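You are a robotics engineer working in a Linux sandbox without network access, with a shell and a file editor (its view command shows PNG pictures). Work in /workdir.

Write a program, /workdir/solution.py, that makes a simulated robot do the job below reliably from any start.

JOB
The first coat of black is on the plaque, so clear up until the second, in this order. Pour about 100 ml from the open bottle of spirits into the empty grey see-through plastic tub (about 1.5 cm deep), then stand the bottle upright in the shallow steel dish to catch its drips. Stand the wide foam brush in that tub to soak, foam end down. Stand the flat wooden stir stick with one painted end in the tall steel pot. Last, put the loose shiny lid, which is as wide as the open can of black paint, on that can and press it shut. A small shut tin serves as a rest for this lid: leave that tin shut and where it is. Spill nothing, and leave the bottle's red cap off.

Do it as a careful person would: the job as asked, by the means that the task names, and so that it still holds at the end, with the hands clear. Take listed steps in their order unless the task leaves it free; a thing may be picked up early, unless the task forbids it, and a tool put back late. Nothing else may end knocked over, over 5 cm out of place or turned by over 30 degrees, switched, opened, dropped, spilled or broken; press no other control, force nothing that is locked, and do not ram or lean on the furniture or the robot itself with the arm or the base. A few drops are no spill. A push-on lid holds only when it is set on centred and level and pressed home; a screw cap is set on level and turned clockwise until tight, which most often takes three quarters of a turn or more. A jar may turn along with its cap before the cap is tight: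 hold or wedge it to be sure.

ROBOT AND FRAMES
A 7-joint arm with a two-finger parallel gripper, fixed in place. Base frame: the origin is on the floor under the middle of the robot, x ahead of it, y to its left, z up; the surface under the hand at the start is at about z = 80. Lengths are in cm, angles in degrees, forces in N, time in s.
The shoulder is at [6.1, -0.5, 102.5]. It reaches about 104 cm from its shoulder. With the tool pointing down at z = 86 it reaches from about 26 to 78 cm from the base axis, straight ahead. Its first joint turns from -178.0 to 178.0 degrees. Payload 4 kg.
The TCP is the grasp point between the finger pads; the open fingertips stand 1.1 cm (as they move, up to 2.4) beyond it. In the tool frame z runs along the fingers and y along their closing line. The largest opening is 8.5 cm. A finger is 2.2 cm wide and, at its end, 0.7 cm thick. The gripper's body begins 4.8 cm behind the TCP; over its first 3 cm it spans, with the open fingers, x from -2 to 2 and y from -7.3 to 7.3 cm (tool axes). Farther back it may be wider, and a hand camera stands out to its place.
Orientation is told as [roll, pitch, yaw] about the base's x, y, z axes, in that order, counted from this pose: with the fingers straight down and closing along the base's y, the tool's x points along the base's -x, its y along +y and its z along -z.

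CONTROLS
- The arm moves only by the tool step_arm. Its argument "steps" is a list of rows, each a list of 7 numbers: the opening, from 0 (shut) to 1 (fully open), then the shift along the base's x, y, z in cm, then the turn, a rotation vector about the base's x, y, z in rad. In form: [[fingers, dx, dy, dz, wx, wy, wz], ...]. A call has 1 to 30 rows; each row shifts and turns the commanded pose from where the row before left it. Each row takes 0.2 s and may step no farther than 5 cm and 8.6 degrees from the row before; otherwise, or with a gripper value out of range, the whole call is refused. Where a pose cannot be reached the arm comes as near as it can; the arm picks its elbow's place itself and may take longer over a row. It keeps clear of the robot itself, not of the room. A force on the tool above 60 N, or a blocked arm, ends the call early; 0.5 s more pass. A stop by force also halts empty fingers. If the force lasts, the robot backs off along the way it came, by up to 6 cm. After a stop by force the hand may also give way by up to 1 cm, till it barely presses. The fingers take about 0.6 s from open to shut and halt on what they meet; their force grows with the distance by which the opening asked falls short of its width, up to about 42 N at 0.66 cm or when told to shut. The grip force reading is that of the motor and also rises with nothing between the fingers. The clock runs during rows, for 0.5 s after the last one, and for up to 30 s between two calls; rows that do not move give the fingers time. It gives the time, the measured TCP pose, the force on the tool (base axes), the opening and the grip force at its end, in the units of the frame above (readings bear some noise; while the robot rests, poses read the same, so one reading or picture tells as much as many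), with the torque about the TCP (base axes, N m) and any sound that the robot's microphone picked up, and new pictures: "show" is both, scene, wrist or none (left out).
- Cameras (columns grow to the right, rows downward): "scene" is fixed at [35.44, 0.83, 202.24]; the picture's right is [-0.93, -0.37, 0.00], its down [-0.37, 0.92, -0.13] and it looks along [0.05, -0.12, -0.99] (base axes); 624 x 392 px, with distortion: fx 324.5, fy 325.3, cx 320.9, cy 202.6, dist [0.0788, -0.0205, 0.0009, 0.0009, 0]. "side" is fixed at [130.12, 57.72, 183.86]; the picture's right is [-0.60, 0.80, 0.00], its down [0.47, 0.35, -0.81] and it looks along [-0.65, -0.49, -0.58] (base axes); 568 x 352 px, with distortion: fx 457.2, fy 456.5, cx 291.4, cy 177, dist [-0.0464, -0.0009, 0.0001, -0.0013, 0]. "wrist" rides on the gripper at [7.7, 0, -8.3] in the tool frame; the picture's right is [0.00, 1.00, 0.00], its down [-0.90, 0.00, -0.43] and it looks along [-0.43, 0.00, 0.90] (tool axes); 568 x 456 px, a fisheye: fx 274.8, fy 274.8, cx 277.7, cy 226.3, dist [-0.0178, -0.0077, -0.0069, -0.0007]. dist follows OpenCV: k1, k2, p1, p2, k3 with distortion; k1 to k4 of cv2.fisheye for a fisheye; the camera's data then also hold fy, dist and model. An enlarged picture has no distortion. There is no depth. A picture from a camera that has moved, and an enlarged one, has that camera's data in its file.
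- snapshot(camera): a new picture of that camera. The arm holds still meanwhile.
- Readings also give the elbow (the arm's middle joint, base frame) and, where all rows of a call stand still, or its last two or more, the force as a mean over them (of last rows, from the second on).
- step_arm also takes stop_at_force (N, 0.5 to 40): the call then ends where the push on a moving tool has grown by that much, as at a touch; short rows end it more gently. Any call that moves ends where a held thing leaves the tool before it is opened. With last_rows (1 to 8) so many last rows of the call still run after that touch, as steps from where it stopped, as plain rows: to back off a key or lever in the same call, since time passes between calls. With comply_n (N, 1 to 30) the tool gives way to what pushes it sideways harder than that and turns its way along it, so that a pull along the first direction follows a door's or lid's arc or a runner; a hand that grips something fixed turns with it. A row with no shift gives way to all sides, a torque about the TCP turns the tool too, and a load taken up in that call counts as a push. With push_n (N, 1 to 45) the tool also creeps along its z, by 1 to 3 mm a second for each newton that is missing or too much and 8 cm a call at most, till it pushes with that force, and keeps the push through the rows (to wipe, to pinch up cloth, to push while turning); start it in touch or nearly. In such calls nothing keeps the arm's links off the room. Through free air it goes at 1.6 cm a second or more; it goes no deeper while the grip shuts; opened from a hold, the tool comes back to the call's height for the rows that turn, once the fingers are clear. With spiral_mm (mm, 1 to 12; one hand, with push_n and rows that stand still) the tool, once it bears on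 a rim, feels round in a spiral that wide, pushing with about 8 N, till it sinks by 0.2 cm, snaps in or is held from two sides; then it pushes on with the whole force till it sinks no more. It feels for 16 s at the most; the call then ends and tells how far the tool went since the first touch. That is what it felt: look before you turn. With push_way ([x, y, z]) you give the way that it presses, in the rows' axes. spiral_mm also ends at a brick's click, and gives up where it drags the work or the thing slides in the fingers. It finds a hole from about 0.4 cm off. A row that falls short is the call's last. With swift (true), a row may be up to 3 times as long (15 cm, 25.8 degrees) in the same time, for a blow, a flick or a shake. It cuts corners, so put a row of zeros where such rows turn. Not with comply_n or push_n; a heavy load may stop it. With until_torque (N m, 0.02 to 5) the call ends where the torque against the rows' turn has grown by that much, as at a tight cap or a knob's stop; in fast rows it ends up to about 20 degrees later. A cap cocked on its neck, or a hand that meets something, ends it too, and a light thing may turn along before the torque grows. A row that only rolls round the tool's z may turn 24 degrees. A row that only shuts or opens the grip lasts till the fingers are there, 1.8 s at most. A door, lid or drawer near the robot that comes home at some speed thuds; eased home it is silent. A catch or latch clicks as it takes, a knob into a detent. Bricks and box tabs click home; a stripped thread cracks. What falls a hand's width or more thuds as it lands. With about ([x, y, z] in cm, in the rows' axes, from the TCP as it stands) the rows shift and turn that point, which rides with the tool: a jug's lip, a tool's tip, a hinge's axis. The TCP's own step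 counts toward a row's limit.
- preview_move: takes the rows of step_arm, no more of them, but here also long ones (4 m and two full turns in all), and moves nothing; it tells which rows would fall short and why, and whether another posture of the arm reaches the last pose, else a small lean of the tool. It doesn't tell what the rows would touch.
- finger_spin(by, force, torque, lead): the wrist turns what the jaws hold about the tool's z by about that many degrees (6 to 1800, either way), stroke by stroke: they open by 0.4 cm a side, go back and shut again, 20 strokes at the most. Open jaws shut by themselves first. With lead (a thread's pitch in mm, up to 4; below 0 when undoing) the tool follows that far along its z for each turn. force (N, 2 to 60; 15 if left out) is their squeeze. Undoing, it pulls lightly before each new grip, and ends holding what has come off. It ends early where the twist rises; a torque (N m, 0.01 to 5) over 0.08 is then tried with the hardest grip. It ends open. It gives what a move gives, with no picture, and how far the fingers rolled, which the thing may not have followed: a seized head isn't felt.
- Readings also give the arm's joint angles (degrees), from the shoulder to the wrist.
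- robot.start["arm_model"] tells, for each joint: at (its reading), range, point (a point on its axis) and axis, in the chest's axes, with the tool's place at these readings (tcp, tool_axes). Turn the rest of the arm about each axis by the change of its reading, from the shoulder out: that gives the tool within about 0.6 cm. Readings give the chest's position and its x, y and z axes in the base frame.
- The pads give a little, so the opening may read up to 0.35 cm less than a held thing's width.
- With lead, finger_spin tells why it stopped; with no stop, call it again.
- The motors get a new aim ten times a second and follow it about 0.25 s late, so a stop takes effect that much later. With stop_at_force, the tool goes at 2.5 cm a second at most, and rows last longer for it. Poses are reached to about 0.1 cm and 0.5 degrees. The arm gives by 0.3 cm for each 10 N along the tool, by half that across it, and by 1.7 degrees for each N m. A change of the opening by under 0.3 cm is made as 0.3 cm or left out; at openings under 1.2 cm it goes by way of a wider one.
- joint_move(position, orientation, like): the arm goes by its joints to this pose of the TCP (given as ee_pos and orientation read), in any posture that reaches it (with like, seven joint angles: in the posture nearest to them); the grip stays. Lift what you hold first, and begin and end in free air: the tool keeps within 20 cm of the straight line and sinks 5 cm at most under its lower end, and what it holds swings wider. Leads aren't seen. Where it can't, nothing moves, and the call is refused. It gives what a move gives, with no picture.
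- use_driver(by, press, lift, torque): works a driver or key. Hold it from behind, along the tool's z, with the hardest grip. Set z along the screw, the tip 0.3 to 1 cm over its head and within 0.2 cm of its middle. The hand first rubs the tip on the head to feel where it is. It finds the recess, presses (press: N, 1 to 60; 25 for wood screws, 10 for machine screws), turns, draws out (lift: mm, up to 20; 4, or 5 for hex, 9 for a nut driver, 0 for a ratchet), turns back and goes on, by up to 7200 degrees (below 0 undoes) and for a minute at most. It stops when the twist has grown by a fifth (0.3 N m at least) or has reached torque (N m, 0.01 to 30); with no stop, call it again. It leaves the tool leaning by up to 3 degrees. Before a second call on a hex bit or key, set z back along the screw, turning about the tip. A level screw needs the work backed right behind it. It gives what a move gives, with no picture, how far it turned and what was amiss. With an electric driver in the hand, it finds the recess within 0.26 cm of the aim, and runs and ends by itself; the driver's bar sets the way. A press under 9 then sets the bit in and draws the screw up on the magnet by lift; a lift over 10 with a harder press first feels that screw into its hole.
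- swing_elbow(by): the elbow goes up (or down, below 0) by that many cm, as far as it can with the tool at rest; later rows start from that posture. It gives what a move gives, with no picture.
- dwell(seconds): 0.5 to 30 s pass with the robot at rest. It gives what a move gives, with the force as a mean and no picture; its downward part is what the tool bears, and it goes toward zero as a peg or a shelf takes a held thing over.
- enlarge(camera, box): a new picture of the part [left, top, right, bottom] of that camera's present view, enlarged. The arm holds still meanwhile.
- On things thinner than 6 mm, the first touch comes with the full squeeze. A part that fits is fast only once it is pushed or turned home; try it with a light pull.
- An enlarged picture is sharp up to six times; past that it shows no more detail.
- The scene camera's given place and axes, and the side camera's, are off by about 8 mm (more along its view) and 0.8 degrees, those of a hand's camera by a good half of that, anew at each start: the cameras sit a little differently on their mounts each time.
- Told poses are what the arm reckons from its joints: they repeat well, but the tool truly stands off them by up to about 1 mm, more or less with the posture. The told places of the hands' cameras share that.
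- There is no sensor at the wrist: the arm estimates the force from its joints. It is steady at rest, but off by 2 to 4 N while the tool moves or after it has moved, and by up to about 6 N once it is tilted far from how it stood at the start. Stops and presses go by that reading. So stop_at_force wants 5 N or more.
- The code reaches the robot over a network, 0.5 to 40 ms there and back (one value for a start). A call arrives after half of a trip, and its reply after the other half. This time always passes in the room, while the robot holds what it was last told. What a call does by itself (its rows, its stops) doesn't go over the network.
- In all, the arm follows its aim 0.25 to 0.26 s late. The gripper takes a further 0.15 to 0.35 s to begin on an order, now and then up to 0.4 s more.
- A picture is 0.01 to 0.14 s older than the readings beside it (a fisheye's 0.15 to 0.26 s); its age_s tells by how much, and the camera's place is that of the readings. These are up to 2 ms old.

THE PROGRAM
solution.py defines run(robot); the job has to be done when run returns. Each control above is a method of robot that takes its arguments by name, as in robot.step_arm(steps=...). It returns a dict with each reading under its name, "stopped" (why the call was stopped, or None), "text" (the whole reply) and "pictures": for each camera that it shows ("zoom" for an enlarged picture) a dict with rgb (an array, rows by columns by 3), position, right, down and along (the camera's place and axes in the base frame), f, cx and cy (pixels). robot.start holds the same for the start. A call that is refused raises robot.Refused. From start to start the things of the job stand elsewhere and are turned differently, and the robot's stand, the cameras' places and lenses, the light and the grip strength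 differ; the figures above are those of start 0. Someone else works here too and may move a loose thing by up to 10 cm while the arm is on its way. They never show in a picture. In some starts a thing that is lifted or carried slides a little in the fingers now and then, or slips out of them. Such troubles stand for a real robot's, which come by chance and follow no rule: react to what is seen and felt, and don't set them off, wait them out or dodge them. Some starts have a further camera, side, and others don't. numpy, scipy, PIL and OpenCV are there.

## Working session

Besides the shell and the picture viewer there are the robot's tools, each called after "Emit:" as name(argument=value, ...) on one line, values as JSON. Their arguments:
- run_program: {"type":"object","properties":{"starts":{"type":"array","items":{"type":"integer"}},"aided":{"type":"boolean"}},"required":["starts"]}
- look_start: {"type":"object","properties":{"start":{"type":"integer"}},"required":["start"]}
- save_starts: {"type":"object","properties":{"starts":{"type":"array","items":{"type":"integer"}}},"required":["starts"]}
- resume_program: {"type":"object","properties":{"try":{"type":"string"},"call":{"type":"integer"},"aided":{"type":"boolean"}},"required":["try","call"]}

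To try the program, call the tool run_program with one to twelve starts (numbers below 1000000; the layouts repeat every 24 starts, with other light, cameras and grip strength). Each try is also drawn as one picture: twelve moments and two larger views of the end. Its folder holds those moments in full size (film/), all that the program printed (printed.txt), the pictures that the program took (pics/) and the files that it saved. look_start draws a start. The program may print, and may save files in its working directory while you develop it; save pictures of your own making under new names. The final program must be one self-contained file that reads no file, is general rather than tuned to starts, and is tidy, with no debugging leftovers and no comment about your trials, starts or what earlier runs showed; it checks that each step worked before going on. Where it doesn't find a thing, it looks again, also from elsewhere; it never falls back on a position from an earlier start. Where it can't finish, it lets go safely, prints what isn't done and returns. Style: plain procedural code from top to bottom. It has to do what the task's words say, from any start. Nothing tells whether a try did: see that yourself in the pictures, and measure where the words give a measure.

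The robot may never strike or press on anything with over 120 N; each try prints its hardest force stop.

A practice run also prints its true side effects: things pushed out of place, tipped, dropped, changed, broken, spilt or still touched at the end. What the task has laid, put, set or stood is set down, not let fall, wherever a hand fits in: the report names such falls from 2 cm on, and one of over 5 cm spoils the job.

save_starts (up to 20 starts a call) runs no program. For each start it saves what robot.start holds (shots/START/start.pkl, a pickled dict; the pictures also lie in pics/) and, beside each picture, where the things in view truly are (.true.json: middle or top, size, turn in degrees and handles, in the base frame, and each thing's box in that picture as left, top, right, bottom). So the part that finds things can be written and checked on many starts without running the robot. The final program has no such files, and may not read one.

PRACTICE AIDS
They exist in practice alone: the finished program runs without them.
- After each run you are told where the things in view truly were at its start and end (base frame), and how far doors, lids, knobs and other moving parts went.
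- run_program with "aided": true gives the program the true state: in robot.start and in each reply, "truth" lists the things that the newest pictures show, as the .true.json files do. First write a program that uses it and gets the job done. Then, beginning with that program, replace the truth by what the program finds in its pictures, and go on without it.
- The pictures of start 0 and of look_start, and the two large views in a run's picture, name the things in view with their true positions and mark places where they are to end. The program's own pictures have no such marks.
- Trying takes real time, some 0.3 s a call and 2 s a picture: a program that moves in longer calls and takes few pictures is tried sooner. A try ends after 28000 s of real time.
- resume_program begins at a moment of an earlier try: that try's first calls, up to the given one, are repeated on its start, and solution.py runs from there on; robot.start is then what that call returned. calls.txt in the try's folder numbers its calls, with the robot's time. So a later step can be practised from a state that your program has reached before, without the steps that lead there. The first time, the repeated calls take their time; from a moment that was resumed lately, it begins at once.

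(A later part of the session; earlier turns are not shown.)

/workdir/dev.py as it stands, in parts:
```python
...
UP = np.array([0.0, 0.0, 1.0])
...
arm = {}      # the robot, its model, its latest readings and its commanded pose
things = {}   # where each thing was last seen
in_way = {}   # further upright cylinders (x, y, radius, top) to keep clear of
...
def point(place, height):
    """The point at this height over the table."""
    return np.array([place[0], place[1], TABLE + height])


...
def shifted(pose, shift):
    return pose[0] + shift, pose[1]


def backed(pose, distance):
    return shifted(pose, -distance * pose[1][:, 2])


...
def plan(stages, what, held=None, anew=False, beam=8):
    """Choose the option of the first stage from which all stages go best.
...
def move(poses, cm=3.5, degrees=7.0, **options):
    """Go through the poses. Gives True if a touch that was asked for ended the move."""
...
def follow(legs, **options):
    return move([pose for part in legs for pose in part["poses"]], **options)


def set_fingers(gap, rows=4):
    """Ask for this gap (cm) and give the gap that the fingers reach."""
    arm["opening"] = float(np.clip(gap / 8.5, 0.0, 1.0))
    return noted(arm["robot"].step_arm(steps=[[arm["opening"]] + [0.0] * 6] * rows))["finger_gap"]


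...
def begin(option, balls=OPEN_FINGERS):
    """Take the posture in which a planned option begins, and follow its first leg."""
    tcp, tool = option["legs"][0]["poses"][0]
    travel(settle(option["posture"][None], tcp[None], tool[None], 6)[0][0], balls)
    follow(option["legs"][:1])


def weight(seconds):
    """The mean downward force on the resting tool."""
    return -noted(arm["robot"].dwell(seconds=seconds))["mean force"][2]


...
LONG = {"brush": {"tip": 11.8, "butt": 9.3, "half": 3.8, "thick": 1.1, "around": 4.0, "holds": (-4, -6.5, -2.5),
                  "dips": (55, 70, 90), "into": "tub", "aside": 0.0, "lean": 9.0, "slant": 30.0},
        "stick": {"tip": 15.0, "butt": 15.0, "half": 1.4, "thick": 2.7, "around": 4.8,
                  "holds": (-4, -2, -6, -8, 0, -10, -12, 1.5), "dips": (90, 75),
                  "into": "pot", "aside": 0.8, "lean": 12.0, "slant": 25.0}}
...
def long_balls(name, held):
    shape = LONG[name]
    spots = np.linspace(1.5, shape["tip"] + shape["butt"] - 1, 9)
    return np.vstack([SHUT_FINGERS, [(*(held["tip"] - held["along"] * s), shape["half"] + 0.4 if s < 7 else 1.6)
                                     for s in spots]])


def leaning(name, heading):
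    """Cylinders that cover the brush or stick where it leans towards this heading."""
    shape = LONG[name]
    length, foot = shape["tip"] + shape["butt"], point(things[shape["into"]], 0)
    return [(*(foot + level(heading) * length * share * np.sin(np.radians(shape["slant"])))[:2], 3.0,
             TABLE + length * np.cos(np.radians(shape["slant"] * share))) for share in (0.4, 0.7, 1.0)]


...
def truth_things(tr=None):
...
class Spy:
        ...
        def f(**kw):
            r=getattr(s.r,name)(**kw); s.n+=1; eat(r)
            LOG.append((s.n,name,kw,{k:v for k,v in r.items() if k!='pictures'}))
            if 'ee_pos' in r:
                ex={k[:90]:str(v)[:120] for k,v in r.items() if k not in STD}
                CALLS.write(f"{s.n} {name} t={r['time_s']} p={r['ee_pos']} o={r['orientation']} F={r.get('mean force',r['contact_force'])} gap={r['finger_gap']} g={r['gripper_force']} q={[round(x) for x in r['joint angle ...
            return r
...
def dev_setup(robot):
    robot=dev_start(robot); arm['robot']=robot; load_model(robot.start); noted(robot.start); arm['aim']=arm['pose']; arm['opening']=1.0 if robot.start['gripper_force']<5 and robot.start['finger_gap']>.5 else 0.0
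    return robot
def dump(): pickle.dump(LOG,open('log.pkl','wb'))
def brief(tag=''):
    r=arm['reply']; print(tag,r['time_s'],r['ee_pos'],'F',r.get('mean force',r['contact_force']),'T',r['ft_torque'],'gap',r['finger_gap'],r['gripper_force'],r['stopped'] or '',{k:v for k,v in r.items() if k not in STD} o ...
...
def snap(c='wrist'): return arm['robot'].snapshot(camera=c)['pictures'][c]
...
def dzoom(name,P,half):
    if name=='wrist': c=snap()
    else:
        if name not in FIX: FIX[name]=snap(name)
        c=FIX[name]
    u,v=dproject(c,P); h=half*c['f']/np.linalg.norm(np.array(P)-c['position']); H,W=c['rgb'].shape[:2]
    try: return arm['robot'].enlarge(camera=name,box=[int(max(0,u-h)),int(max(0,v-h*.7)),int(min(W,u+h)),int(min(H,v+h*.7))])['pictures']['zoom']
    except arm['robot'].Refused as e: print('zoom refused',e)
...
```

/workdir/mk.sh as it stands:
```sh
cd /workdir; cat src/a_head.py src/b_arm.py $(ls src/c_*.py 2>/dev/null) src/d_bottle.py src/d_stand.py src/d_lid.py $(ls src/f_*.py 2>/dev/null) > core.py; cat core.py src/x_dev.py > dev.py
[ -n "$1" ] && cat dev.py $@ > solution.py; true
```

```bash
cd /workdir && cat > src/e6.py <<'EOF'
def run(robot):
    robot=dev_setup(robot); snap('scene'); snap('side'); truth_things()
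    in_way['brush']=leaning('brush',60)
    name='stick'; sh=LONG[name]; full='stir stick'
    for attempt in range(3):
        truth_things()
        o=plan([partial(long_grips,name)],'x',anew=True); set_fingers(sh['around']); begin(o)
        move([shifted(o['hold'],.6*UP)],cm=2.5)
        move([shifted(o['hold'],-.7*UP)],cm=.15,stop_at_force=5); brief('touch')
        move([shifted(arm['aim'],(.15-.05*attempt)*UP)]); print(set_fingers(0)); brief('grip'); snap(); z0=arm['aim']
        try:
            for k in range(3):
                move([shifted(arm['aim'],1*UP)],cm=.5); brief('up'); snap(); print(TR[full])
            move([shifted(o['ready'],4*UP)],cm=1.5); snap(); print(TR[full]); break
        except Trouble as e:
            print(e); snap(); print(TR[full])
    held=o['held']; print(held)
    o=plan([partial(long_stands,name),ways_up],'x',held=held,anew=True); begin(o,long_balls(name,held)); snap(); print(TR[full]); brief('above')
    t=point(things[sh['into']],8)
    dzoom('side',t,18)
    move([shifted(o['stood'],1.0*UP)],cm=2); print(o['stood'][0])
    move([shifted(o['stood'],-1*UP)],cm=.2,stop_at_force=5); brief('touch'); dzoom('side',t,18); print(TR[full])
    set_fingers(sh['around']+1); move([backed(arm['aim'],7)],cm=2); follow(plan([ways_up],'x')['legs']); dzoom('side',t,18); print(TR[full])
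    in_way[name]=leaning(name,o['heading'])
    L='black enamel can lid'
    o=plan([lid_grips,lid_sets],'x',anew=True); set_fingers(2.6); begin(o); dzoom('wrist',point(things['lid'],8),9)
    move([o['hold']],cm=1); snap(); print(set_fingers(0)); brief('lid'); dzoom('wrist',point(things['lid'],8),9); print(TR[L])
    move([shifted(o['hold'],6*UP)],cm=1); snap(); print(TR[L]); brief('lifted')
    o=plan([lid_sets],'x',held=o['held']); follow(o['legs'][:1],cm=2.5,degrees=5); snap(); print(TR[L]); brief('above'); dzoom('side',point(things['can'],11),12)
    print(o['laid'])
    dump()
EOF
sh mk.sh src/e6.py
```

```text
(no output)
```

Emit:
resume_program(try="008_start24", call=190, aided=true)

```text
start 24: the program crashed; ended at 254 s after 19 calls; force stops 0; side effects: none; picture: runs/009_start24/film.png
truly, at the start (base frame, cm): spirits bottle middle [59.1, 28.1, 92.1], turned -37.0 degrees; rinsing tub middle [55.2, 4.0, 84.7], turned 128.0 degrees; dish top [30.5, 14.7, 80.4], turned -19.0 degrees; wide foam brush middle [61.3, -28.2, 80.8], turned -114.0 degrees; stir stick middle [46.0, -2.0, 80.2], turned -90.0 degrees; brush pot middle [27.5, -49.2, 85.2], turned -129.0 degrees; black enamel can middle [80.4, -13.8, 85.4], turned -111.0 degrees; black enamel can lid middle [38.0, -25.0, 87.9], turned -90.0 degrees; small enamel tin middle [38.0, -25.0, 83.5], turned -90.0 degrees; wide foam brush head middle [57.9, -35.8, 81.1]
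truly, at the end (base frame, cm): spirits bottle middle [30.6, 14.7, 92.5], turned -66.0 degrees; rinsing tub middle [55.2, 4.0, 84.7], turned 128.0 degrees; dish top [30.5, 14.7, 80.4], turned -19.0 degrees; wide foam brush middle [57.3, 7.7, 90.0], turned -120.0 degrees; stir stick middle [57.1, -12.9, 80.2], turned -122.0 degrees; brush pot middle [27.5, -49.2, 85.2], turned -129.0 degrees; black enamel can middle [80.4, -13.8, 85.4], turned -111.0 degrees; black enamel can lid middle [38.0, -25.0, 87.9], turned -90.0 degrees; small enamel tin middle [38.0, -25.0, 83.5], turned -90.0 degrees; wide foam brush head middle [54.8, 3.3, 83.4]; steel parts dish middle [30.5, 14.7, 82.0], turned -19.0 degrees
truly, parts that move: turntable tray turns from 0 (shut) to 360 (open) degrees: -0 at the start, -0 to -0 on the way, -0 at the end
Traceback (most recent call last):
  File "solution.py", line 659, in run
    o=plan([partial(long_stands,name),ways_up],'x',held=held,anew=True); begin(o,long_balls(name,held)); snap(); print(TR[full]); brief('above')
                                                                         ~~~~~^^^^^^^^^^^^^^^^^^^^^^^^^
  File "solution.py", line 358, in begin
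    travel(settle(option["posture"][None], tcp[None], tool[None], 6)[0][0], balls)
    ~~~~~~^^^^^^^^^^^^^^^^^^^^^^^^^^^^^^^^^^^^^^^^^^^^^^^^^^^^^^^^^^^^^^^^^^^^^^^^
  File "solution.py", line 352, in travel
    raise Trouble(f"a change of posture ended early ({reply['stopped']})")
<run_path>.Trouble: a change of posture ended early (the held thing left the tool; the commanded pose is now the measured one)
```

```bash
cd /workdir; cat runs/009_start24/spy.txt | cut -c1-220 ; cat runs/009_start24/out.txt | cut -c1-300; cat runs/009_start24/printed.txt | tail -5; ls runs/009_start24/pics | grep png
```

```text
3 step_arm t=237.0 p=[45.96, -3.52, 92.52] o=[0.1, -0.1, 90.1] F=[0.23, 0.53, 1.33] gap=4.96 g=0.1 q=[-4, 20, 2, 105, -1, 54, -84]  
4 joint_move t=238.2 p=[46.06, -3.52, 96.5] o=[0.1, -0.1, 90.1] F=[-0.9, 1.9, -2.6] gap=5.0 g=0.0 q=[-4, 18, 2, 101, -1, 61, -84]  
5 step_arm t=239.3 p=[45.98, -3.53, 92.47] o=[0.2, -0.1, 90.1] F=[-0.9, 0.7, 1.0] gap=4.96 g=0.0 q=[-4, 21, 2, 105, -1, 54, -84]  
6 step_arm t=240.7 p=[45.97, -3.48, 83.04] o=[0.2, -0.1, 90.1] F=[-0.8, 0.8, 0.1] gap=4.96 g=0.1 q=[-4, 30, 2, 112, -2, 38, -83]  
7 step_arm t=243.2 p=[46.04, -3.53, 82.15] o=[0.0, -0.1, 90.0] F=[-1.0, 1.2, 1.7] gap=4.76 g=1.5 q=[-4, 31, 1, 113, -1, 36, -84] stopped in row 9: the force on the tool changed by as much as was asked; the commanded pose
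8 step_arm t=243.9 p=[45.98, -3.49, 82.24] o=[0.0, -0.1, 90.0] F=[-0.5, 1.3, -0.7] gap=4.72 g=0.0 q=[-4, 31, 1, 113, -1, 36, -84]  
9 step_arm t=245.6 p=[46.0, -3.52, 82.38] o=[0.0, -0.1, 90.0] F=[-0.96, 1.27, 1.09] gap=2.68 g=20.5 q=[-4, 31, 1, 113, -1, 36, -84]  
11 step_arm t=246.8 p=[46.05, -3.51, 83.24] o=[0.0, -0.1, 90.0] F=[-0.4, 0.1, -2.3] gap=2.68 g=21.2 q=[-4, 30, 1, 112, -1, 38, -84]  
13 step_arm t=248.0 p=[46.03, -3.51, 84.23] o=[0.0, -0.1, 90.0] F=[0.3, 0.4, -2.1] gap=2.68 g=20.6 q=[-4, 29, 2, 112, -1, 40, -84]  
15 step_arm t=249.2 p=[45.98, -3.51, 85.21] o=[0.0, -0.1, 90.0] F=[0.0, -0.1, -1.2] gap=2.68 g=21.0 q=[-4, 28, 2, 111, -1, 41, -84]  
17 step_arm t=251.3 p=[46.0, -3.47, 96.41] o=[0.0, -0.1, 90.0] F=[-0.9, 0.7, -1.0] gap=2.68 g=20.5 q=[-3, 18, 3, 102, -1, 61, -84]  
19 joint_move t=253.8 p=[47.1, -13.4, 100.34] o=[-2.2, -26.1, 59.2] F=[-1.5, 1.3, -0.3] gap=0.0 g=16.7 q=[-35, 18, 2, 99, -30, 67, -71] the held thing left the tool; the commanded pose is now the measured one 
touch 243.2 [46.04, -3.53, 82.15] F [-1.0, 1.2, 1.7] T [-0.02, -0.17, 0.2] gap 4.76 1.5 stopped in row 9: the force on the tool changed by as much as was asked; the commanded pose now lies on the row's line, as far along as the tool got {'stopped in row 9': "the force on the tool changed by as much 
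2.68
grip 245.6 [46.0, -3.52, 82.38] F [-0.96, 1.27, 1.09] T [-0.02, -0.1, 0.0] gap 2.68 20.5  
up 246.8 [46.05, -3.51, 83.24] F [-0.4, 0.1, -2.3] T [-0.02, 0.03, -0.09] gap 2.68 21.2  
{'name': 'stir stick', 'centre': [46.1, -2.0, 81.1], 'size': [30.0, 2.7, 0.4], 'yaw': -90.0, 'tilt': 0, 'foot_top_z': [80.9, 81.3]}
up 248.0 [46.03, -3.51, 84.23] F [0.3, 0.4, -2.1] T [0.01, 0.23, -0.15] gap 2.68 20.6  
{'name': 'stir stick', 'centre': [46.0, -2.0, 82.1], 'size': [30.0, 2.7, 0.4], 'yaw': -90.0, 'tilt': 0, 'foot_top_z': [81.8, 82.3]}
up 249.2 [45.98, -3.51, 85.21] F [0.0, -0.1, -1.2] T [0.09, 0.04, -0.18] gap 2.68 21.0  
{'name': 'stir stick', 'centre': [46.0, -2.0, 83.0], 'size': [30.0, 2.7, 0.4], 'yaw': -90.0, 'tilt': 0, 'foot_top_z': [82.8, 83.2]}
{'name': 'stir stick', 'centre': [46.0, -2.0, 94.2], 'size': [30.0, 2.7, 0.4], 'yaw': -90.0, 'tilt': 0, 'foot_top_z': [94.0, 94.4]}
{'tip': array([13.5 ,  0.  ,  1.97]), 'along': array([1., 0., 0.])}
    travel(settle(option["posture"][None], tcp[None], tool[None], 6)[0][0], balls)
    ~~~~~~^^^^^^^^^^^^^^^^^^^^^^^^^^^^^^^^^^^^^^^^^^^^^^^^^^^^^^^^^^^^^^^^^^^^^^^^
  File "solution.py", line 352, in travel
    raise Trouble(f"a change of posture ended early ({reply['stopped']})")
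<run_path>.Trouble: a change of posture ended early (the held thing left the tool; the commanded pose is now the measured one)
224_scene.png
225_side.png
233_wrist.png
235_wrist.png
237_wrist.png
240_wrist.png
242_wrist.png
```

View /workdir/runs/009_start24/film.png

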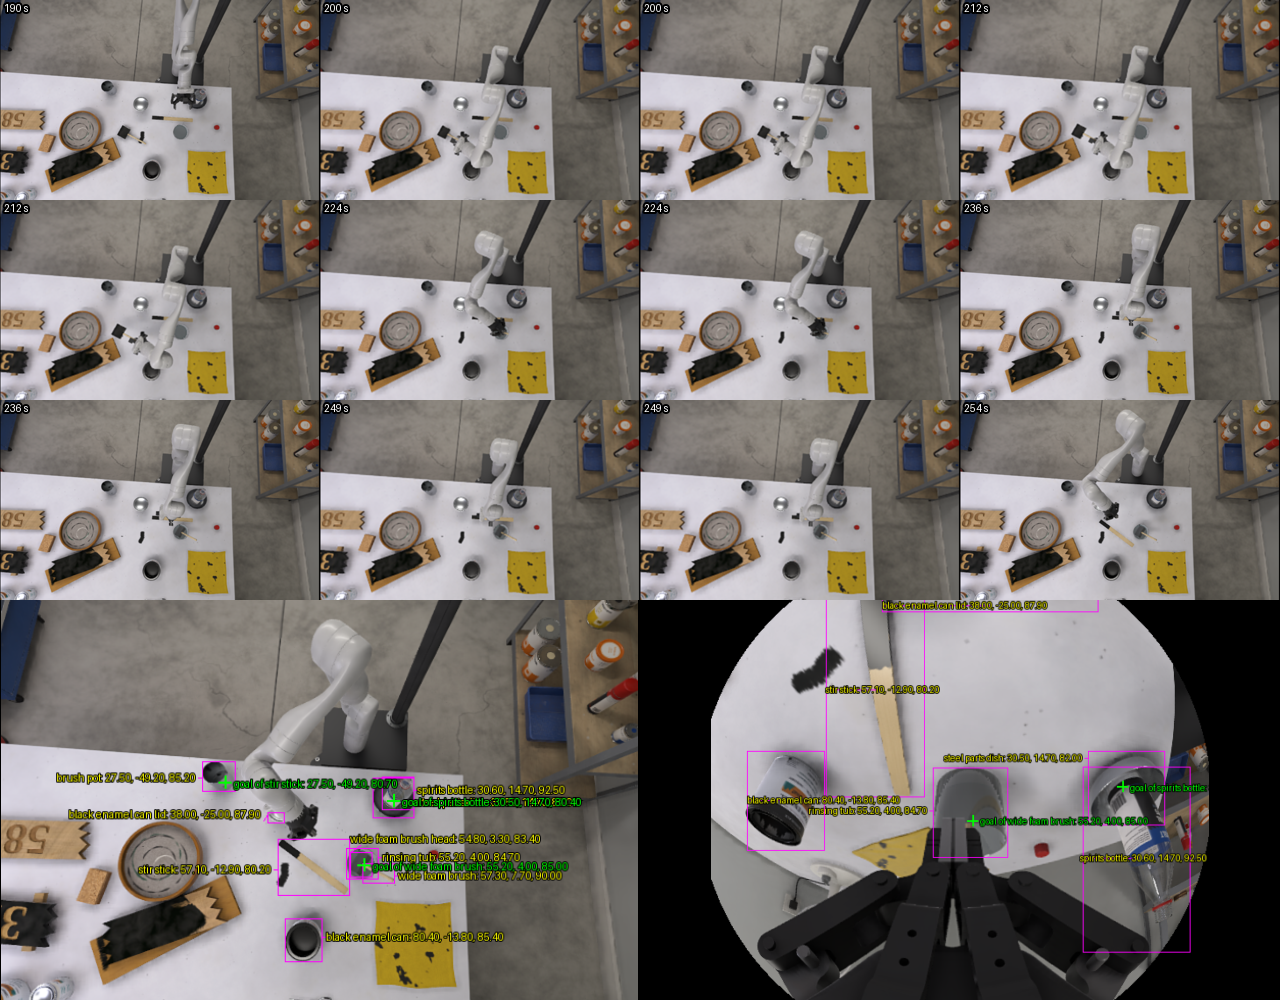

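```bash
cd /workdir && cat mm.py; python3 -c "
import cv2,numpy as np
ims=[cv2.resize(cv2.imread(f'runs/009_start24/pics/{n}_wrist.png')[200:380,190:370],None,fx=2.4,fy=2.4,interpolation=cv2.INTER_CUBIC) for n in (233,235,237,240,242)]
ims.append(cv2.resize(cv2.imread('runs/008_start24/pics/'+sorted(f for f in __import__('os').listdir('runs/008_start24/pics') if f.endswith('wrist.png'))[-1])[200:380,190:370],None,fx=2.4,fy=2.4,interpolation=cv2.INTER_CUBIC))
cv2.imwrite('/tmp/m.png',np.vstack([np.hstack(ims[:3]),np.hstack(ims[3:])]))
"
```

```text
import sys, cv2, numpy as np
# mm.py cols scale files...
cols=int(sys.argv[1]); sc=float(sys.argv[2]); ims=[]
for f in sys.argv[3:]:
    im=cv2.imread(f); im=cv2.resize(im,None,fx=sc,fy=sc,interpolation=cv2.INTER_AREA if sc<1 else cv2.INTER_CUBIC)
    p=f.split('/'); cv2.putText(im,(p[1] if len(p)>2 else '')+' '+p[-1][:-4],(3,14),0,0.45,(0,255,255),1); ims.append(im)
H=max(i.shape[0] for i in ims); W=max(i.shape[1] for i in ims)
ims=[np.pad(i,((0,H-i.shape[0]),(0,W-i.shape[1]),(0,0))) for i in ims]
while len(ims)%cols: ims.append(ims[0]*0)
cv2.imwrite('/tmp/m.png',np.vstack([np.hstack(ims[i:i+cols]) for i in range(0,len(ims),cols)]))
```

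View /tmp/m.png

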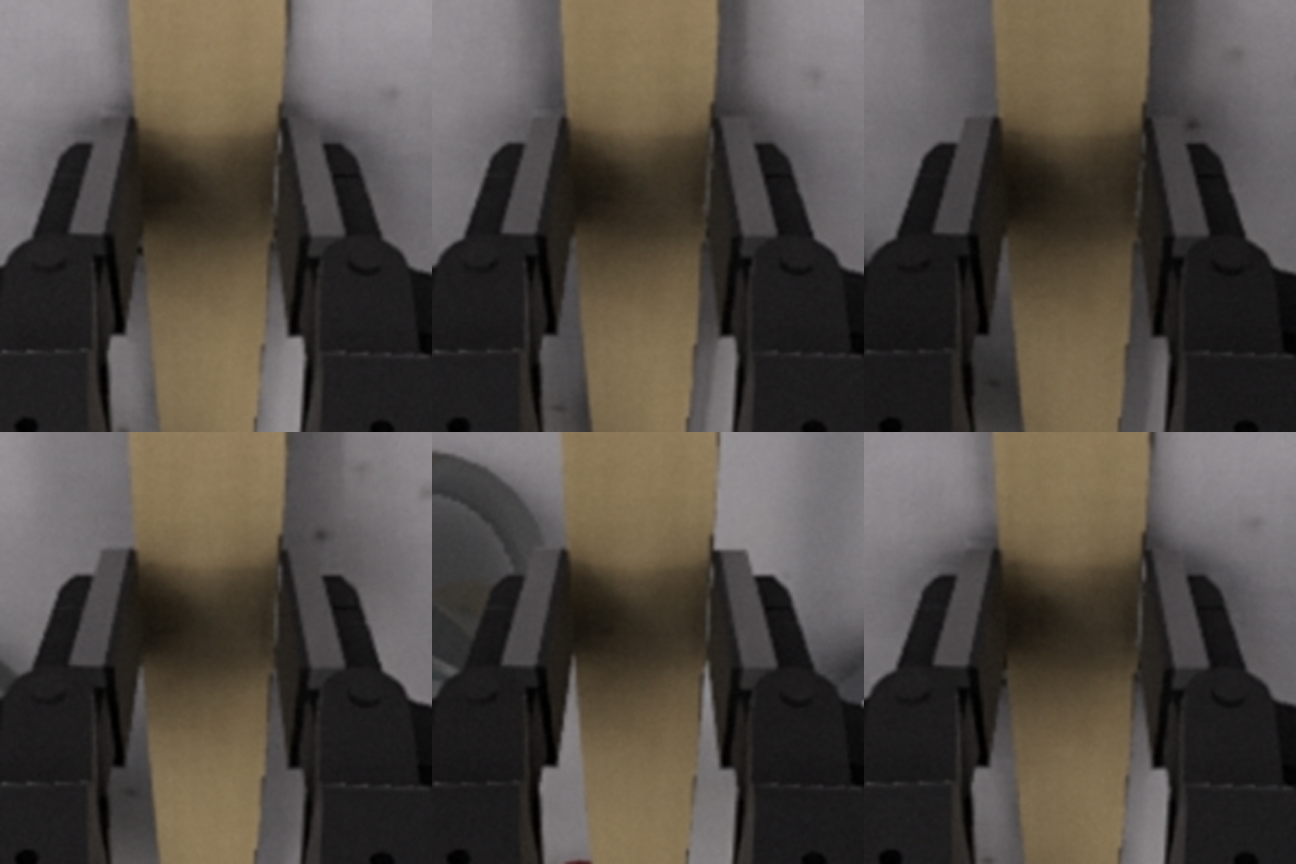

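```bash
cd /workdir && cat > src/e7.py <<'EOF'
def run(robot):
    robot=dev_setup(robot); snap('scene'); truth_things()
    in_way['brush']=leaning('brush',60)
    name='stick'; sh=LONG[name]; full='stir stick'
    for ask in (0,2.45,2.3):
        truth_things()
        o=plan([partial(long_grips,name)],'x',anew=True); set_fingers(3.6); move([shifted(o['hold'],.6*UP)],cm=2.5)
        move([shifted(o['hold'],-.7*UP)],cm=.15,stop_at_force=5); brief('touch')
        move([shifted(arm['aim'],(.1)*UP)]); print('ask',ask,set_fingers(ask)); brief('grip'); z0=arm['aim']
        try:
            move([shifted(arm['aim'],1*UP)],cm=.5); brief('up'); 
            for k in range(4):
                weight(6); brief(k); dzoom('wrist',arm['pose'][0]-2.2*UP,2.5); print(TR[full])
            move([z0],cm=.5)
        except Trouble as e:
            print(e); snap(); print(TR[full])
        set_fingers(3.6); move([shifted(z0,3*UP)]); snap()
    dump()
EOF
sh mk.sh src/e7.py
```

```text
(no output)
```

Emit:
resume_program(try="008_start24", call=190, aided=true)

```text
start 24: the program ran to its end; ended at 351 s after 67 calls; force stops 0; side effects: none; picture: runs/010_start24/film.png
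truly, at the start (base frame, cm): spirits bottle middle [59.1, 28.1, 92.1], turned -37.0 degrees; rinsing tub middle [55.2, 4.0, 84.7], turned 128.0 degrees; dish top [30.5, 14.7, 80.4], turned -19.0 degrees; wide foam brush middle [61.3, -28.2, 80.8], turned -114.0 degrees; stir stick middle [46.0, -2.0, 80.2], turned -90.0 degrees; brush pot middle [27.5, -49.2, 85.2], turned -129.0 degrees; black enamel can middle [80.4, -13.8, 85.4], turned -111.0 degrees; black enamel can lid middle [38.0, -25.0, 87.9], turned -90.0 degrees; small enamel tin middle [38.0, -25.0, 83.5], turned -90.0 degrees; wide foam brush head middle [57.9, -35.8, 81.1]
truly, at the end (base frame, cm): spirits bottle middle [30.6, 14.7, 92.5], turned -66.0 degrees; rinsing tub middle [55.2, 4.0, 84.7], turned 128.0 degrees; dish top [30.5, 14.7, 80.4], turned -19.0 degrees; wide foam brush middle [57.3, 7.7, 90.0], turned -120.0 degrees; stir stick middle [46.0, -2.0, 80.2], turned -90.0 degrees; brush pot middle [27.5, -49.2, 85.2], turned -129.0 degrees; black enamel can middle [80.4, -13.8, 85.4], turned -111.0 degrees; wide foam brush head middle [54.8, 3.3, 83.4]; black enamel can lid middle [38.0, -25.0, 87.9], turned -90.0 degrees; small enamel tin middle [38.0, -25.0, 83.5], turned -90.0 degrees; steel parts dish middle [30.5, 14.7, 82.0], turned -19.0 degrees; lid middle [50.0, 30.0, 81.1], turned -90.0 degrees; dust rag middle [80.2, 23.3, 80.3], its own corners [[65.9, 36.0, 80.3], [67.3, 10.0, 80.4], [93.6, 11.2, 80.3], [92.1, 37.1, 80.4]], 100% lying open
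```

```bash
cd /workdir; cat runs/010_start24/out.txt | cut -c1-150;  ls runs/010_start24/pics | grep png
```

```text
touch 240.7 [46.02, -3.46, 82.31] F [-1.4, 0.1, 1.2] T [0.05, -0.2, 0.27] gap 3.56 0.0 stopped in row 7: the force on the tool changed by as much as w
ask 0 2.68
grip 243.2 [46.02, -3.45, 82.41] F [-1.02, -0.01, 0.61] T [0.04, -0.2, 0.09] gap 2.68 20.8  
up 244.3 [46.0, -3.44, 83.44] F [-0.7, 1.3, -2.5] T [-0.03, -0.17, -0.22] gap 2.68 20.8  
0 250.9 [45.99, -3.44, 83.4] F [-0.71, 1.23, -2.48] T [-0.01, -0.18, -0.25] gap 2.68 20.3  
{'name': 'stir stick', 'centre': [46.0, -2.0, 81.2], 'size': [30.0, 2.7, 0.4], 'yaw': -90.0, 'tilt': 0, 'foot_top_z': [81.0, 81.4]}
1 257.5 [45.99, -3.44, 83.4] F [-0.68, 1.22, -2.47] T [-0.01, -0.16, -0.22] gap 2.68 20.7  
{'name': 'stir stick', 'centre': [46.0, -2.0, 81.2], 'size': [30.0, 2.7, 0.4], 'yaw': -90.0, 'tilt': 0, 'foot_top_z': [81.0, 81.4]}
2 264.1 [45.99, -3.44, 83.4] F [-0.65, 1.24, -2.46] T [-0.02, -0.16, -0.25] gap 2.68 21.2  
{'name': 'stir stick', 'centre': [46.0, -2.0, 81.2], 'size': [30.0, 2.7, 0.4], 'yaw': -90.0, 'tilt': 0, 'foot_top_z': [81.0, 81.4]}
3 270.7 [45.99, -3.44, 83.4] F [-0.7, 1.28, -2.47] T [-0.04, -0.17, -0.25] gap 2.68 20.7  
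{'name': 'stir stick', 'centre': [46.0, -2.0, 81.2], 'size': [30.0, 2.7, 0.4], 'yaw': -90.0, 'tilt': 0, 'foot_top_z': [81.0, 81.4]}
touch 278.9 [46.04, -3.57, 82.31] F [-1.0, 0.7, 1.4] T [0.03, -0.06, 0.08] gap 3.64 0.6 stopped in row 9: the force on the tool changed by as much as 
ask 2.45 2.72
grip 281.4 [46.06, -3.58, 82.43] F [-0.61, 0.73, 0.15] T [0.12, -0.03, -0.04] gap 2.72 8.3  
up 282.5 [46.01, -3.58, 83.38] F [-1.0, 0.8, -2.4] T [-0.1, -0.17, -0.17] gap 2.72 7.3  
0 289.1 [46.0, -3.57, 83.35] F [-1.06, 0.81, -2.39] T [-0.1, -0.15, -0.15] gap 2.72 7.8  
{'name': 'stir stick', 'centre': [46.0, -2.0, 81.1], 'size': [30.0, 2.7, 0.4], 'yaw': -90.0, 'tilt': 0, 'foot_top_z': [80.9, 81.3]}
1 295.7 [46.0, -3.57, 83.35] F [-1.08, 0.8, -2.4] T [-0.09, -0.15, -0.16] gap 2.72 7.8  
{'name': 'stir stick', 'centre': [46.0, -2.0, 81.1], 'size': [30.0, 2.7, 0.4], 'yaw': -90.0, 'tilt': 0, 'foot_top_z': [80.9, 81.3]}
2 302.3 [46.0, -3.57, 83.35] F [-1.1, 0.75, -2.37] T [-0.08, -0.17, -0.16] gap 2.72 7.6  
{'name': 'stir stick', 'centre': [46.0, -2.0, 81.1], 'size': [30.0, 2.7, 0.4], 'yaw': -90.0, 'tilt': 0, 'foot_top_z': [80.9, 81.3]}
3 308.9 [46.0, -3.57, 83.35] F [-1.1, 0.73, -2.41] T [-0.07, -0.14, -0.14] gap 2.72 7.8  
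{'name': 'stir stick', 'centre': [46.0, -2.0, 81.1], 'size': [30.0, 2.7, 0.4], 'yaw': -90.0, 'tilt': 0, 'foot_top_z': [80.9, 81.3]}
touch 316.9 [46.05, -3.48, 82.29] F [-2.0, 0.2, 0.6] T [0.02, -0.3, 0.18] gap 3.64 0.3 stopped in row 8: the force on the tool changed by as much as w
ask 2.3 2.72
grip 319.6 [46.02, -3.47, 82.41] F [-2.11, 0.32, -0.51] T [-0.03, -0.3, 0.07] gap 2.72 12.1  
up 320.7 [45.97, -3.46, 83.41] F [-0.6, 0.5, -1.2] T [0.07, -0.08, -0.13] gap 2.72 12.0  
0 327.2 [45.96, -3.46, 83.38] F [-0.5, 0.47, -1.19] T [0.08, -0.07, -0.14] gap 2.72 11.9  
{'name': 'stir stick', 'centre': [46.0, -2.0, 81.2], 'size': [30.0, 2.7, 0.4], 'yaw': -90.0, 'tilt': 0, 'foot_top_z': [81.0, 81.4]}
1 333.9 [45.96, -3.46, 83.38] F [-0.46, 0.49, -1.15] T [0.05, -0.07, -0.12] gap 2.72 11.8  
{'name': 'stir stick', 'centre': [46.0, -2.0, 81.2], 'size': [30.0, 2.7, 0.4], 'yaw': -90.0, 'tilt': 0, 'foot_top_z': [81.0, 81.4]}
2 340.5 [45.96, -3.46, 83.38] F [-0.43, 0.49, -1.12] T [0.04, -0.07, -0.14] gap 2.68 11.5  
{'name': 'stir stick', 'centre': [46.0, -2.0, 81.2], 'size': [30.0, 2.7, 0.4], 'yaw': -90.0, 'tilt': 0, 'foot_top_z': [81.0, 81.4]}
3 347.1 [45.96, -3.46, 83.38] F [-0.45, 0.5, -1.09] T [0.08, -0.06, -0.12] gap 2.68 11.7  
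{'name': 'stir stick', 'centre': [46.0, -2.0, 81.2], 'size': [30.0, 2.7, 0.4], 'yaw': -90.0, 'tilt': 0, 'foot_top_z': [81.0, 81.4]}
225_scene.png
234_wrist.png
235_zoom.png
237_wrist.png
238_zoom.png
241_wrist.png
242_zoom.png
244_wrist.png
245_zoom.png
249_wrist.png
258_wrist.png
259_zoom.png
262_wrist.png
263_zoom.png
265_wrist.png
266_zoom.png
268_wrist.png
269_zoom.png
274_wrist.png
282_wrist.png
283_zoom.png
286_wrist.png
287_zoom.png
289_wrist.png
290_zoom.png
292_wrist.png
293_zoom.png
297_wrist.png
```

```bash
cd /workdir && cat > src/e6.py <<'EOF'
def run(robot):
    robot=dev_setup(robot); snap('scene'); snap('side'); truth_things()
    in_way['brush']=leaning('brush',60)
    name='stick'; sh=LONG[name]; full='stir stick'
    for attempt in range(3):
        truth_things()
        o=plan([partial(long_grips,name)],'x',anew=True); set_fingers(3.8); begin(o)
        move([shifted(o['hold'],.6*UP)],cm=2.5)
        move([shifted(o['hold'],-.7*UP)],cm=.15,stop_at_force=5); brief('touch')
        move([shifted(arm['aim'],(.1)*UP)]); print(set_fingers(2.4)); brief('grip'); 
        try:
            move([shifted(o['ready'],4*UP)],cm=2.5); snap(); print(TR[full])
            held=o['held']; print(held)
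            o=plan([partial(long_stands,name),ways_up],'x',held=held,anew=True); begin(o,long_balls(name,held)); snap(); print(TR[full]); brief('above')
            break
        except Trouble as e:
            print(e); snap(); print(TR[full])
    t=point(things[sh['into']],8)
    dzoom('side',t,18)
    move([shifted(o['stood'],1.0*UP)],cm=2); print(o['stood'][0])
    move([shifted(o['stood'],-1*UP)],cm=.2,stop_at_force=5); brief('touch'); dzoom('side',t,18); print(TR[full])
    set_fingers(sh['around']+1); move([backed(arm['aim'],7)],cm=2); follow(plan([ways_up],'x')['legs']); dzoom('side',t,18); print(TR[full])
    in_way[name]=leaning(name,o['heading'])
    L='black enamel can lid'
    o=plan([lid_grips,lid_sets],'x',anew=True); set_fingers(2.6); begin(o); dzoom('wrist',point(things['lid'],8),9)
    move([o['hold']],cm=1); snap(); print(set_fingers(0)); brief('lid'); dzoom('wrist',point(things['lid'],8),9); print(TR[L])
    move([shifted(o['hold'],6*UP)],cm=1); snap(); print(TR[L]); brief('lifted')
    o=plan([lid_sets],'x',held=o['held']); follow(o['legs'][:1],cm=2.5,degrees=5); snap(); print(TR[L]); brief('above'); dzoom('side',point(things['can'],11),12)
    print(o['laid'])
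    dump()
EOF
sh mk.sh src/e6.py; python3 mm.py 3 0.7 runs/010_start24/pics/{245,269,293}_zoom.png
```

```text
(no output)
```

View /tmp/m.png

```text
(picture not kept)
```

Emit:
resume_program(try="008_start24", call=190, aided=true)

```text
start 24: the program ran to its end; ended at 298 s after 45 calls; force stops 0; side effects: black can/cap is still touched; picture: runs/011_start24/film.png
truly, at the start (base frame, cm): spirits bottle middle [59.1, 28.1, 92.1], turned -37.0 degrees; rinsing tub middle [55.2, 4.0, 84.7], turned 128.0 degrees; dish top [30.5, 14.7, 80.4], turned -19.0 degrees; wide foam brush middle [61.3, -28.2, 80.8], turned -114.0 degrees; stir stick middle [46.0, -2.0, 80.2], turned -90.0 degrees; brush pot middle [27.5, -49.2, 85.2], turned -129.0 degrees; black enamel can middle [80.4, -13.8, 85.4], turned -111.0 degrees; black enamel can lid middle [38.0, -25.0, 87.9], turned -90.0 degrees; small enamel tin middle [38.0, -25.0, 83.5], turned -90.0 degrees; wide foam brush head middle [57.9, -35.8, 81.1]
truly, at the end (base frame, cm): spirits bottle middle [30.6, 14.7, 92.5], turned -66.0 degrees; rinsing tub middle [55.2, 4.0, 84.7], turned 128.0 degrees; dish top [30.5, 14.7, 80.4], turned -19.0 degrees; wide foam brush middle [57.3, 7.7, 90.0], turned -120.0 degrees; stir stick middle [32.1, -50.6, 93.2], turned 163.0 degrees; brush pot middle [27.5, -49.2, 85.2], turned -129.0 degrees; black enamel can middle [80.4, -13.8, 85.4], turned -111.0 degrees; black enamel can lid middle [78.6, -13.5, 94.2], turned -118.0 degrees; wide foam brush head middle [54.8, 3.3, 83.4]; paint can key middle [100.0, -10.2, 80.3], turned -90.0 degrees; lid middle [38.0, -25.0, 87.3], turned -90.0 degrees; small enamel tin middle [38.0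, -25.0, 83.5], turned -90.0 degrees; dust rag middle [80.2, 23.3, 80.3], its own corners [[65.9, 36.0, 80.3], [67.3, 10.0, 80.4], [93.6, 11.2, 80.3], [92.1, 37.1, 80.4]], 100% lying open
truly, parts that move: turntable tray turns from 0 (shut) to 360 (open) degrees: -0 at the start, -0 to -0 on the way, -0 at the end
```

```bash
cd /workdir; cat runs/011_start24/out.txt | cut -c1-170;  ls runs/011_start24/pics | grep png | tr '\n' ' '
```

```text
touch 243.1 [46.01, -3.52, 82.3] F [-2.4, 1.4, 1.1] T [-0.11, -0.26, 0.15] gap 3.76 0.1 stopped in row 8: the force on the tool changed by as much as was asked; the comma
2.68
grip 245.6 [46.01, -3.5, 82.38] F [-1.63, 1.58, -0.33] T [-0.11, -0.15, 0.05] gap 2.68 7.8  
{'name': 'stir stick', 'centre': [45.9, -2.0, 94.3], 'size': [30.0, 2.7, 0.4], 'yaw': -90.0, 'tilt': 0, 'foot_top_z': [94.1, 94.5]}
{'tip': array([13.5 ,  0.  ,  1.97]), 'along': array([1., 0., 0.])}
{'name': 'stir stick', 'centre': [31.5, -50.2, 108.9], 'size': [30.0, 2.7, 0.4], 'yaw': 165.0, 'tilt': 78, 'foot_top_z': [94.2, 123.6]}
above 255.4 [29.13, -49.6, 107.94] F [1.4, 0.6, -2.0] T [-0.01, -0.37, 0.06] gap 2.68 8.3  
[ 29.12 -49.63  93.92]
touch 259.6 [29.12, -49.64, 94.07] F [1.0, 0.8, -0.8] T [0.0, -0.12, 0.0] gap 2.68 7.7 stopped in row 7: the force on the tool changed by as much as was asked; the comman
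{'name': 'stir stick', 'centre': [31.5, -50.3, 95.1], 'size': [30.0, 2.7, 0.4], 'yaw': 165.0, 'tilt': 77, 'foot_top_z': [80.4, 109.8]}
{'name': 'stir stick', 'centre': [32.1, -50.6, 93.2], 'size': [30.0, 2.7, 0.4], 'yaw': 163.0, 'tilt': 57, 'foot_top_z': [80.4, 105.9]}
0.72
lid 287.9 [31.82, -26.86, 87.84] F [0.15, 0.55, -1.34] T [0.02, -0.49, 0.13] gap 0.72 20.6  
{'name': 'black enamel can lid', 'centre': [38.0, -25.0, 87.9], 'size': [10.5, 10.5, 0.7], 'yaw': -90.0, 'tilt': 1, 'foot_top_z': [87.4, 88.4]}
{'name': 'black enamel can lid', 'centre': [38.1, -25.0, 93.9], 'size': [10.5, 10.5, 0.7], 'yaw': -90.0, 'tilt': 1, 'foot_top_z': [93.5, 94.3]}
lifted 289.9 [31.9, -26.88, 93.89] F [1.9, 0.7, -4.4] T [0.09, -0.7, -0.06] gap 0.68 20.4  
{'name': 'black enamel can lid', 'centre': [78.6, -13.5, 94.2], 'size': [10.5, 10.5, 0.7], 'yaw': -118.0, 'tilt': 0, 'foot_top_z': [93.8, 94.7]}
above 298.4 [72.29, -12.2, 94.28] F [0.7, 0.6, -1.0] T [0.12, -0.22, 0.17] gap 0.72 20.4  
(array([ 72.25, -12.29,  91.25]), array([[-0.18,  0.  ,  0.98],
       [-0.98,  0.  , -0.18],
       [-0.  , -1.  ,  0.  ]]))
225_scene.png 226_side.png 235_wrist.png 241_wrist.png 242_side.png 243_zoom.png 246_zoom.png 251_zoom.png 260_wrist.png 261_zoom.png 263_wrist.png 265_wrist.png 266_zoom.png 268_wrist.png 272_wrist.png 273_zoom.png 
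```

```bash
cd /workdir && python3 mm.py 4 0.7 runs/011_start24/pics/{241_wrist,243_zoom,251_zoom,260_wrist,261_zoom,263_wrist,266_zoom,268_wrist,272_wrist,273_zoom}.png; tail -4 runs/011_start24/calls.txt; cat runs/011_start24/spy.txt | tail -22 | cut -c1-200
```

```text
232 296.6 s step_arm
233 298.4 s step_arm
234 298.4 s snapshot
235 298.4 s enlarge
10 step_arm t=247.3 p=[45.94, -3.46, 96.49] o=[-0.1, -0.1, 90.1] F=[-1.1, -0.1, -1.2] gap=2.68 g=8.1 q=[-3, 17, 2, 102, -1, 61, -84]  
12 joint_move t=250.3 p=[47.66, -21.0, 104.56] o=[-7.0, -39.0, 47.3] F=[1.5, 1.4, -2.2] gap=2.68 g=8.0 q=[-50, 18, 3, 98, -44, 69, -64]  
13 joint_move t=253.2 p=[28.69, -52.47, 124.57] o=[-67.1, -67.1, 49.8] F=[2.3, 0.7, -3.6] gap=2.68 g=8.0 q=[-97, 20, 2, 94, -87, 78, -46]  
14 joint_move t=254.4 p=[29.12, -49.59, 110.9] o=[0.1, -78.0, -14.9] F=[0.5, 1.3, -1.8] gap=2.68 g=8.3 q=[-97, 28, 2, 106, -86, 78, -46]  
15 step_arm t=255.4 p=[29.13, -49.6, 107.94] o=[-0.4, -78.0, -14.4] F=[1.4, 0.6, -2.0] gap=2.68 g=8.3 q=[-97, 31, 2, 108, -87, 78, -41]  
19 step_arm t=257.6 p=[29.1, -49.63, 94.91] o=[-0.6, -77.9, -14.3] F=[1.6, 0.9, -2.4] gap=2.68 g=8.1 q=[-97, 48, 2, 112, -92, 78, -21]  
20 step_arm t=259.6 p=[29.12, -49.64, 94.07] o=[-0.4, -78.0, -14.5] F=[1.0, 0.8, -0.8] gap=2.68 g=7.7 q=[-97, 49, 2, 112, -92, 78, -20] stopped in row 7: the force on the tool changed by as much as wa
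22 step_arm t=261.3 p=[29.12, -49.64, 94.07] o=[-0.3, -78.0, -14.5] F=[0.87, 0.94, -0.92] gap=5.84 g=0.1 q=[-97, 49, 2, 112, -92, 78, -20]  
23 step_arm t=262.6 p=[22.47, -47.82, 95.53] o=[-0.5, -78.0, -14.4] F=[2.2, 0.6, -2.5] gap=5.84 g=0.0 q=[-104, 47, 5, 112, -84, 83, -21]  
24 step_arm t=264.8 p=[22.49, -47.89, 109.54] o=[-0.6, -77.8, -14.3] F=[1.4, 1.5, -3.5] gap=5.84 g=0.0 q=[-103, 29, 7, 108, -81, 86, -42]  
26 step_arm t=267.4 p=[22.51, -47.87, 109.53] o=[-0.3, -78.0, -14.5] F=[1.25, 1.7, -3.42] gap=2.64 g=0.1 q=[-103, 30, 7, 108, -81, 86, -42]  
27 joint_move t=270.6 p=[1.03, -50.93, 90.91] o=[-16.4, -14.9, -2.9] F=[0.7, 1.1, -0.9] gap=2.64 g=0.0 q=[-100, 28, 9, 103, -34, 42, -54]  
28 joint_move t=274.0 p=[-12.0, -69.24, 108.55] o=[-54.0, 34.1, 7.1] F=[-2.1, 2.4, -0.6] gap=2.64 g=0.0 q=[-102, 25, 3, 97, 10, -3, -62]  
29 joint_move t=277.6 p=[11.83, -70.36, 126.61] o=[-85.3, 64.3, 35.0] F=[0.0, 1.7, -1.8] gap=2.64 g=0.2 q=[-101, 23, 2, 92, 68, -49, -83]  
30 joint_move t=280.9 p=[24.93, -43.28, 118.78] o=[-45.2, 52.2, 129.8] F=[1.7, -0.2, -2.7] gap=2.64 g=0.2 q=[-102, 21, 0, 87, 118, -94, -97]  
31 joint_move t=283.0 p=[28.09, -27.98, 96.84] o=[-89.9, -0.2, 106.8] F=[1.6, -0.1, -1.9] gap=2.64 g=0.1 q=[-101, 53, 0, 120, 118, -94, -97]  
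32 step_arm t=284.3 p=[28.11, -27.96, 87.79] o=[-90.2, -0.1, 107.0] F=[1.3, 1.5, -1.0] gap=2.64 g=0.0 q=[-101, 67, 1, 115, 118, -90, -88]  
35 step_arm t=285.9 p=[31.85, -26.86, 87.81] o=[-90.0, -0.1, 107.0] F=[-0.4, 0.5, -2.1] gap=2.64 g=0.1 q=[-98, 67, -2, 118, 114, -86, -87]  
37 step_arm t=287.9 p=[31.82, -26.86, 87.84] o=[-90.0, -0.1, 107.0] F=[0.15, 0.55, -1.34] gap=0.72 g=20.6 q=[-98, 67, -2, 118, 114, -86, -87]  
40 step_arm t=289.9 p=[31.9, -26.88, 93.89] o=[-89.9, -0.1, 106.9] F=[1.9, 0.7, -4.4] gap=0.68 g=20.4 q=[-98, 57, -2, 121, 114, -89, -92]  
42 step_arm t=296.6 p=[70.49, -17.21, 99.02] o=[-89.9, 0.0, 83.0] F=[1.2, 0.2, -2.4] gap=0.72 g=20.6 q=[-41, 53, -27, 122, 16, -76, -72]  
43 step_arm t=298.4 p=[72.29, -12.2, 94.28] o=[-90.3, -0.1, 79.4] F=[0.7, 0.6, -1.0] gap=0.72 g=20.4 q=[-31, 62, -28, 120, 6, -87, -66]  
```

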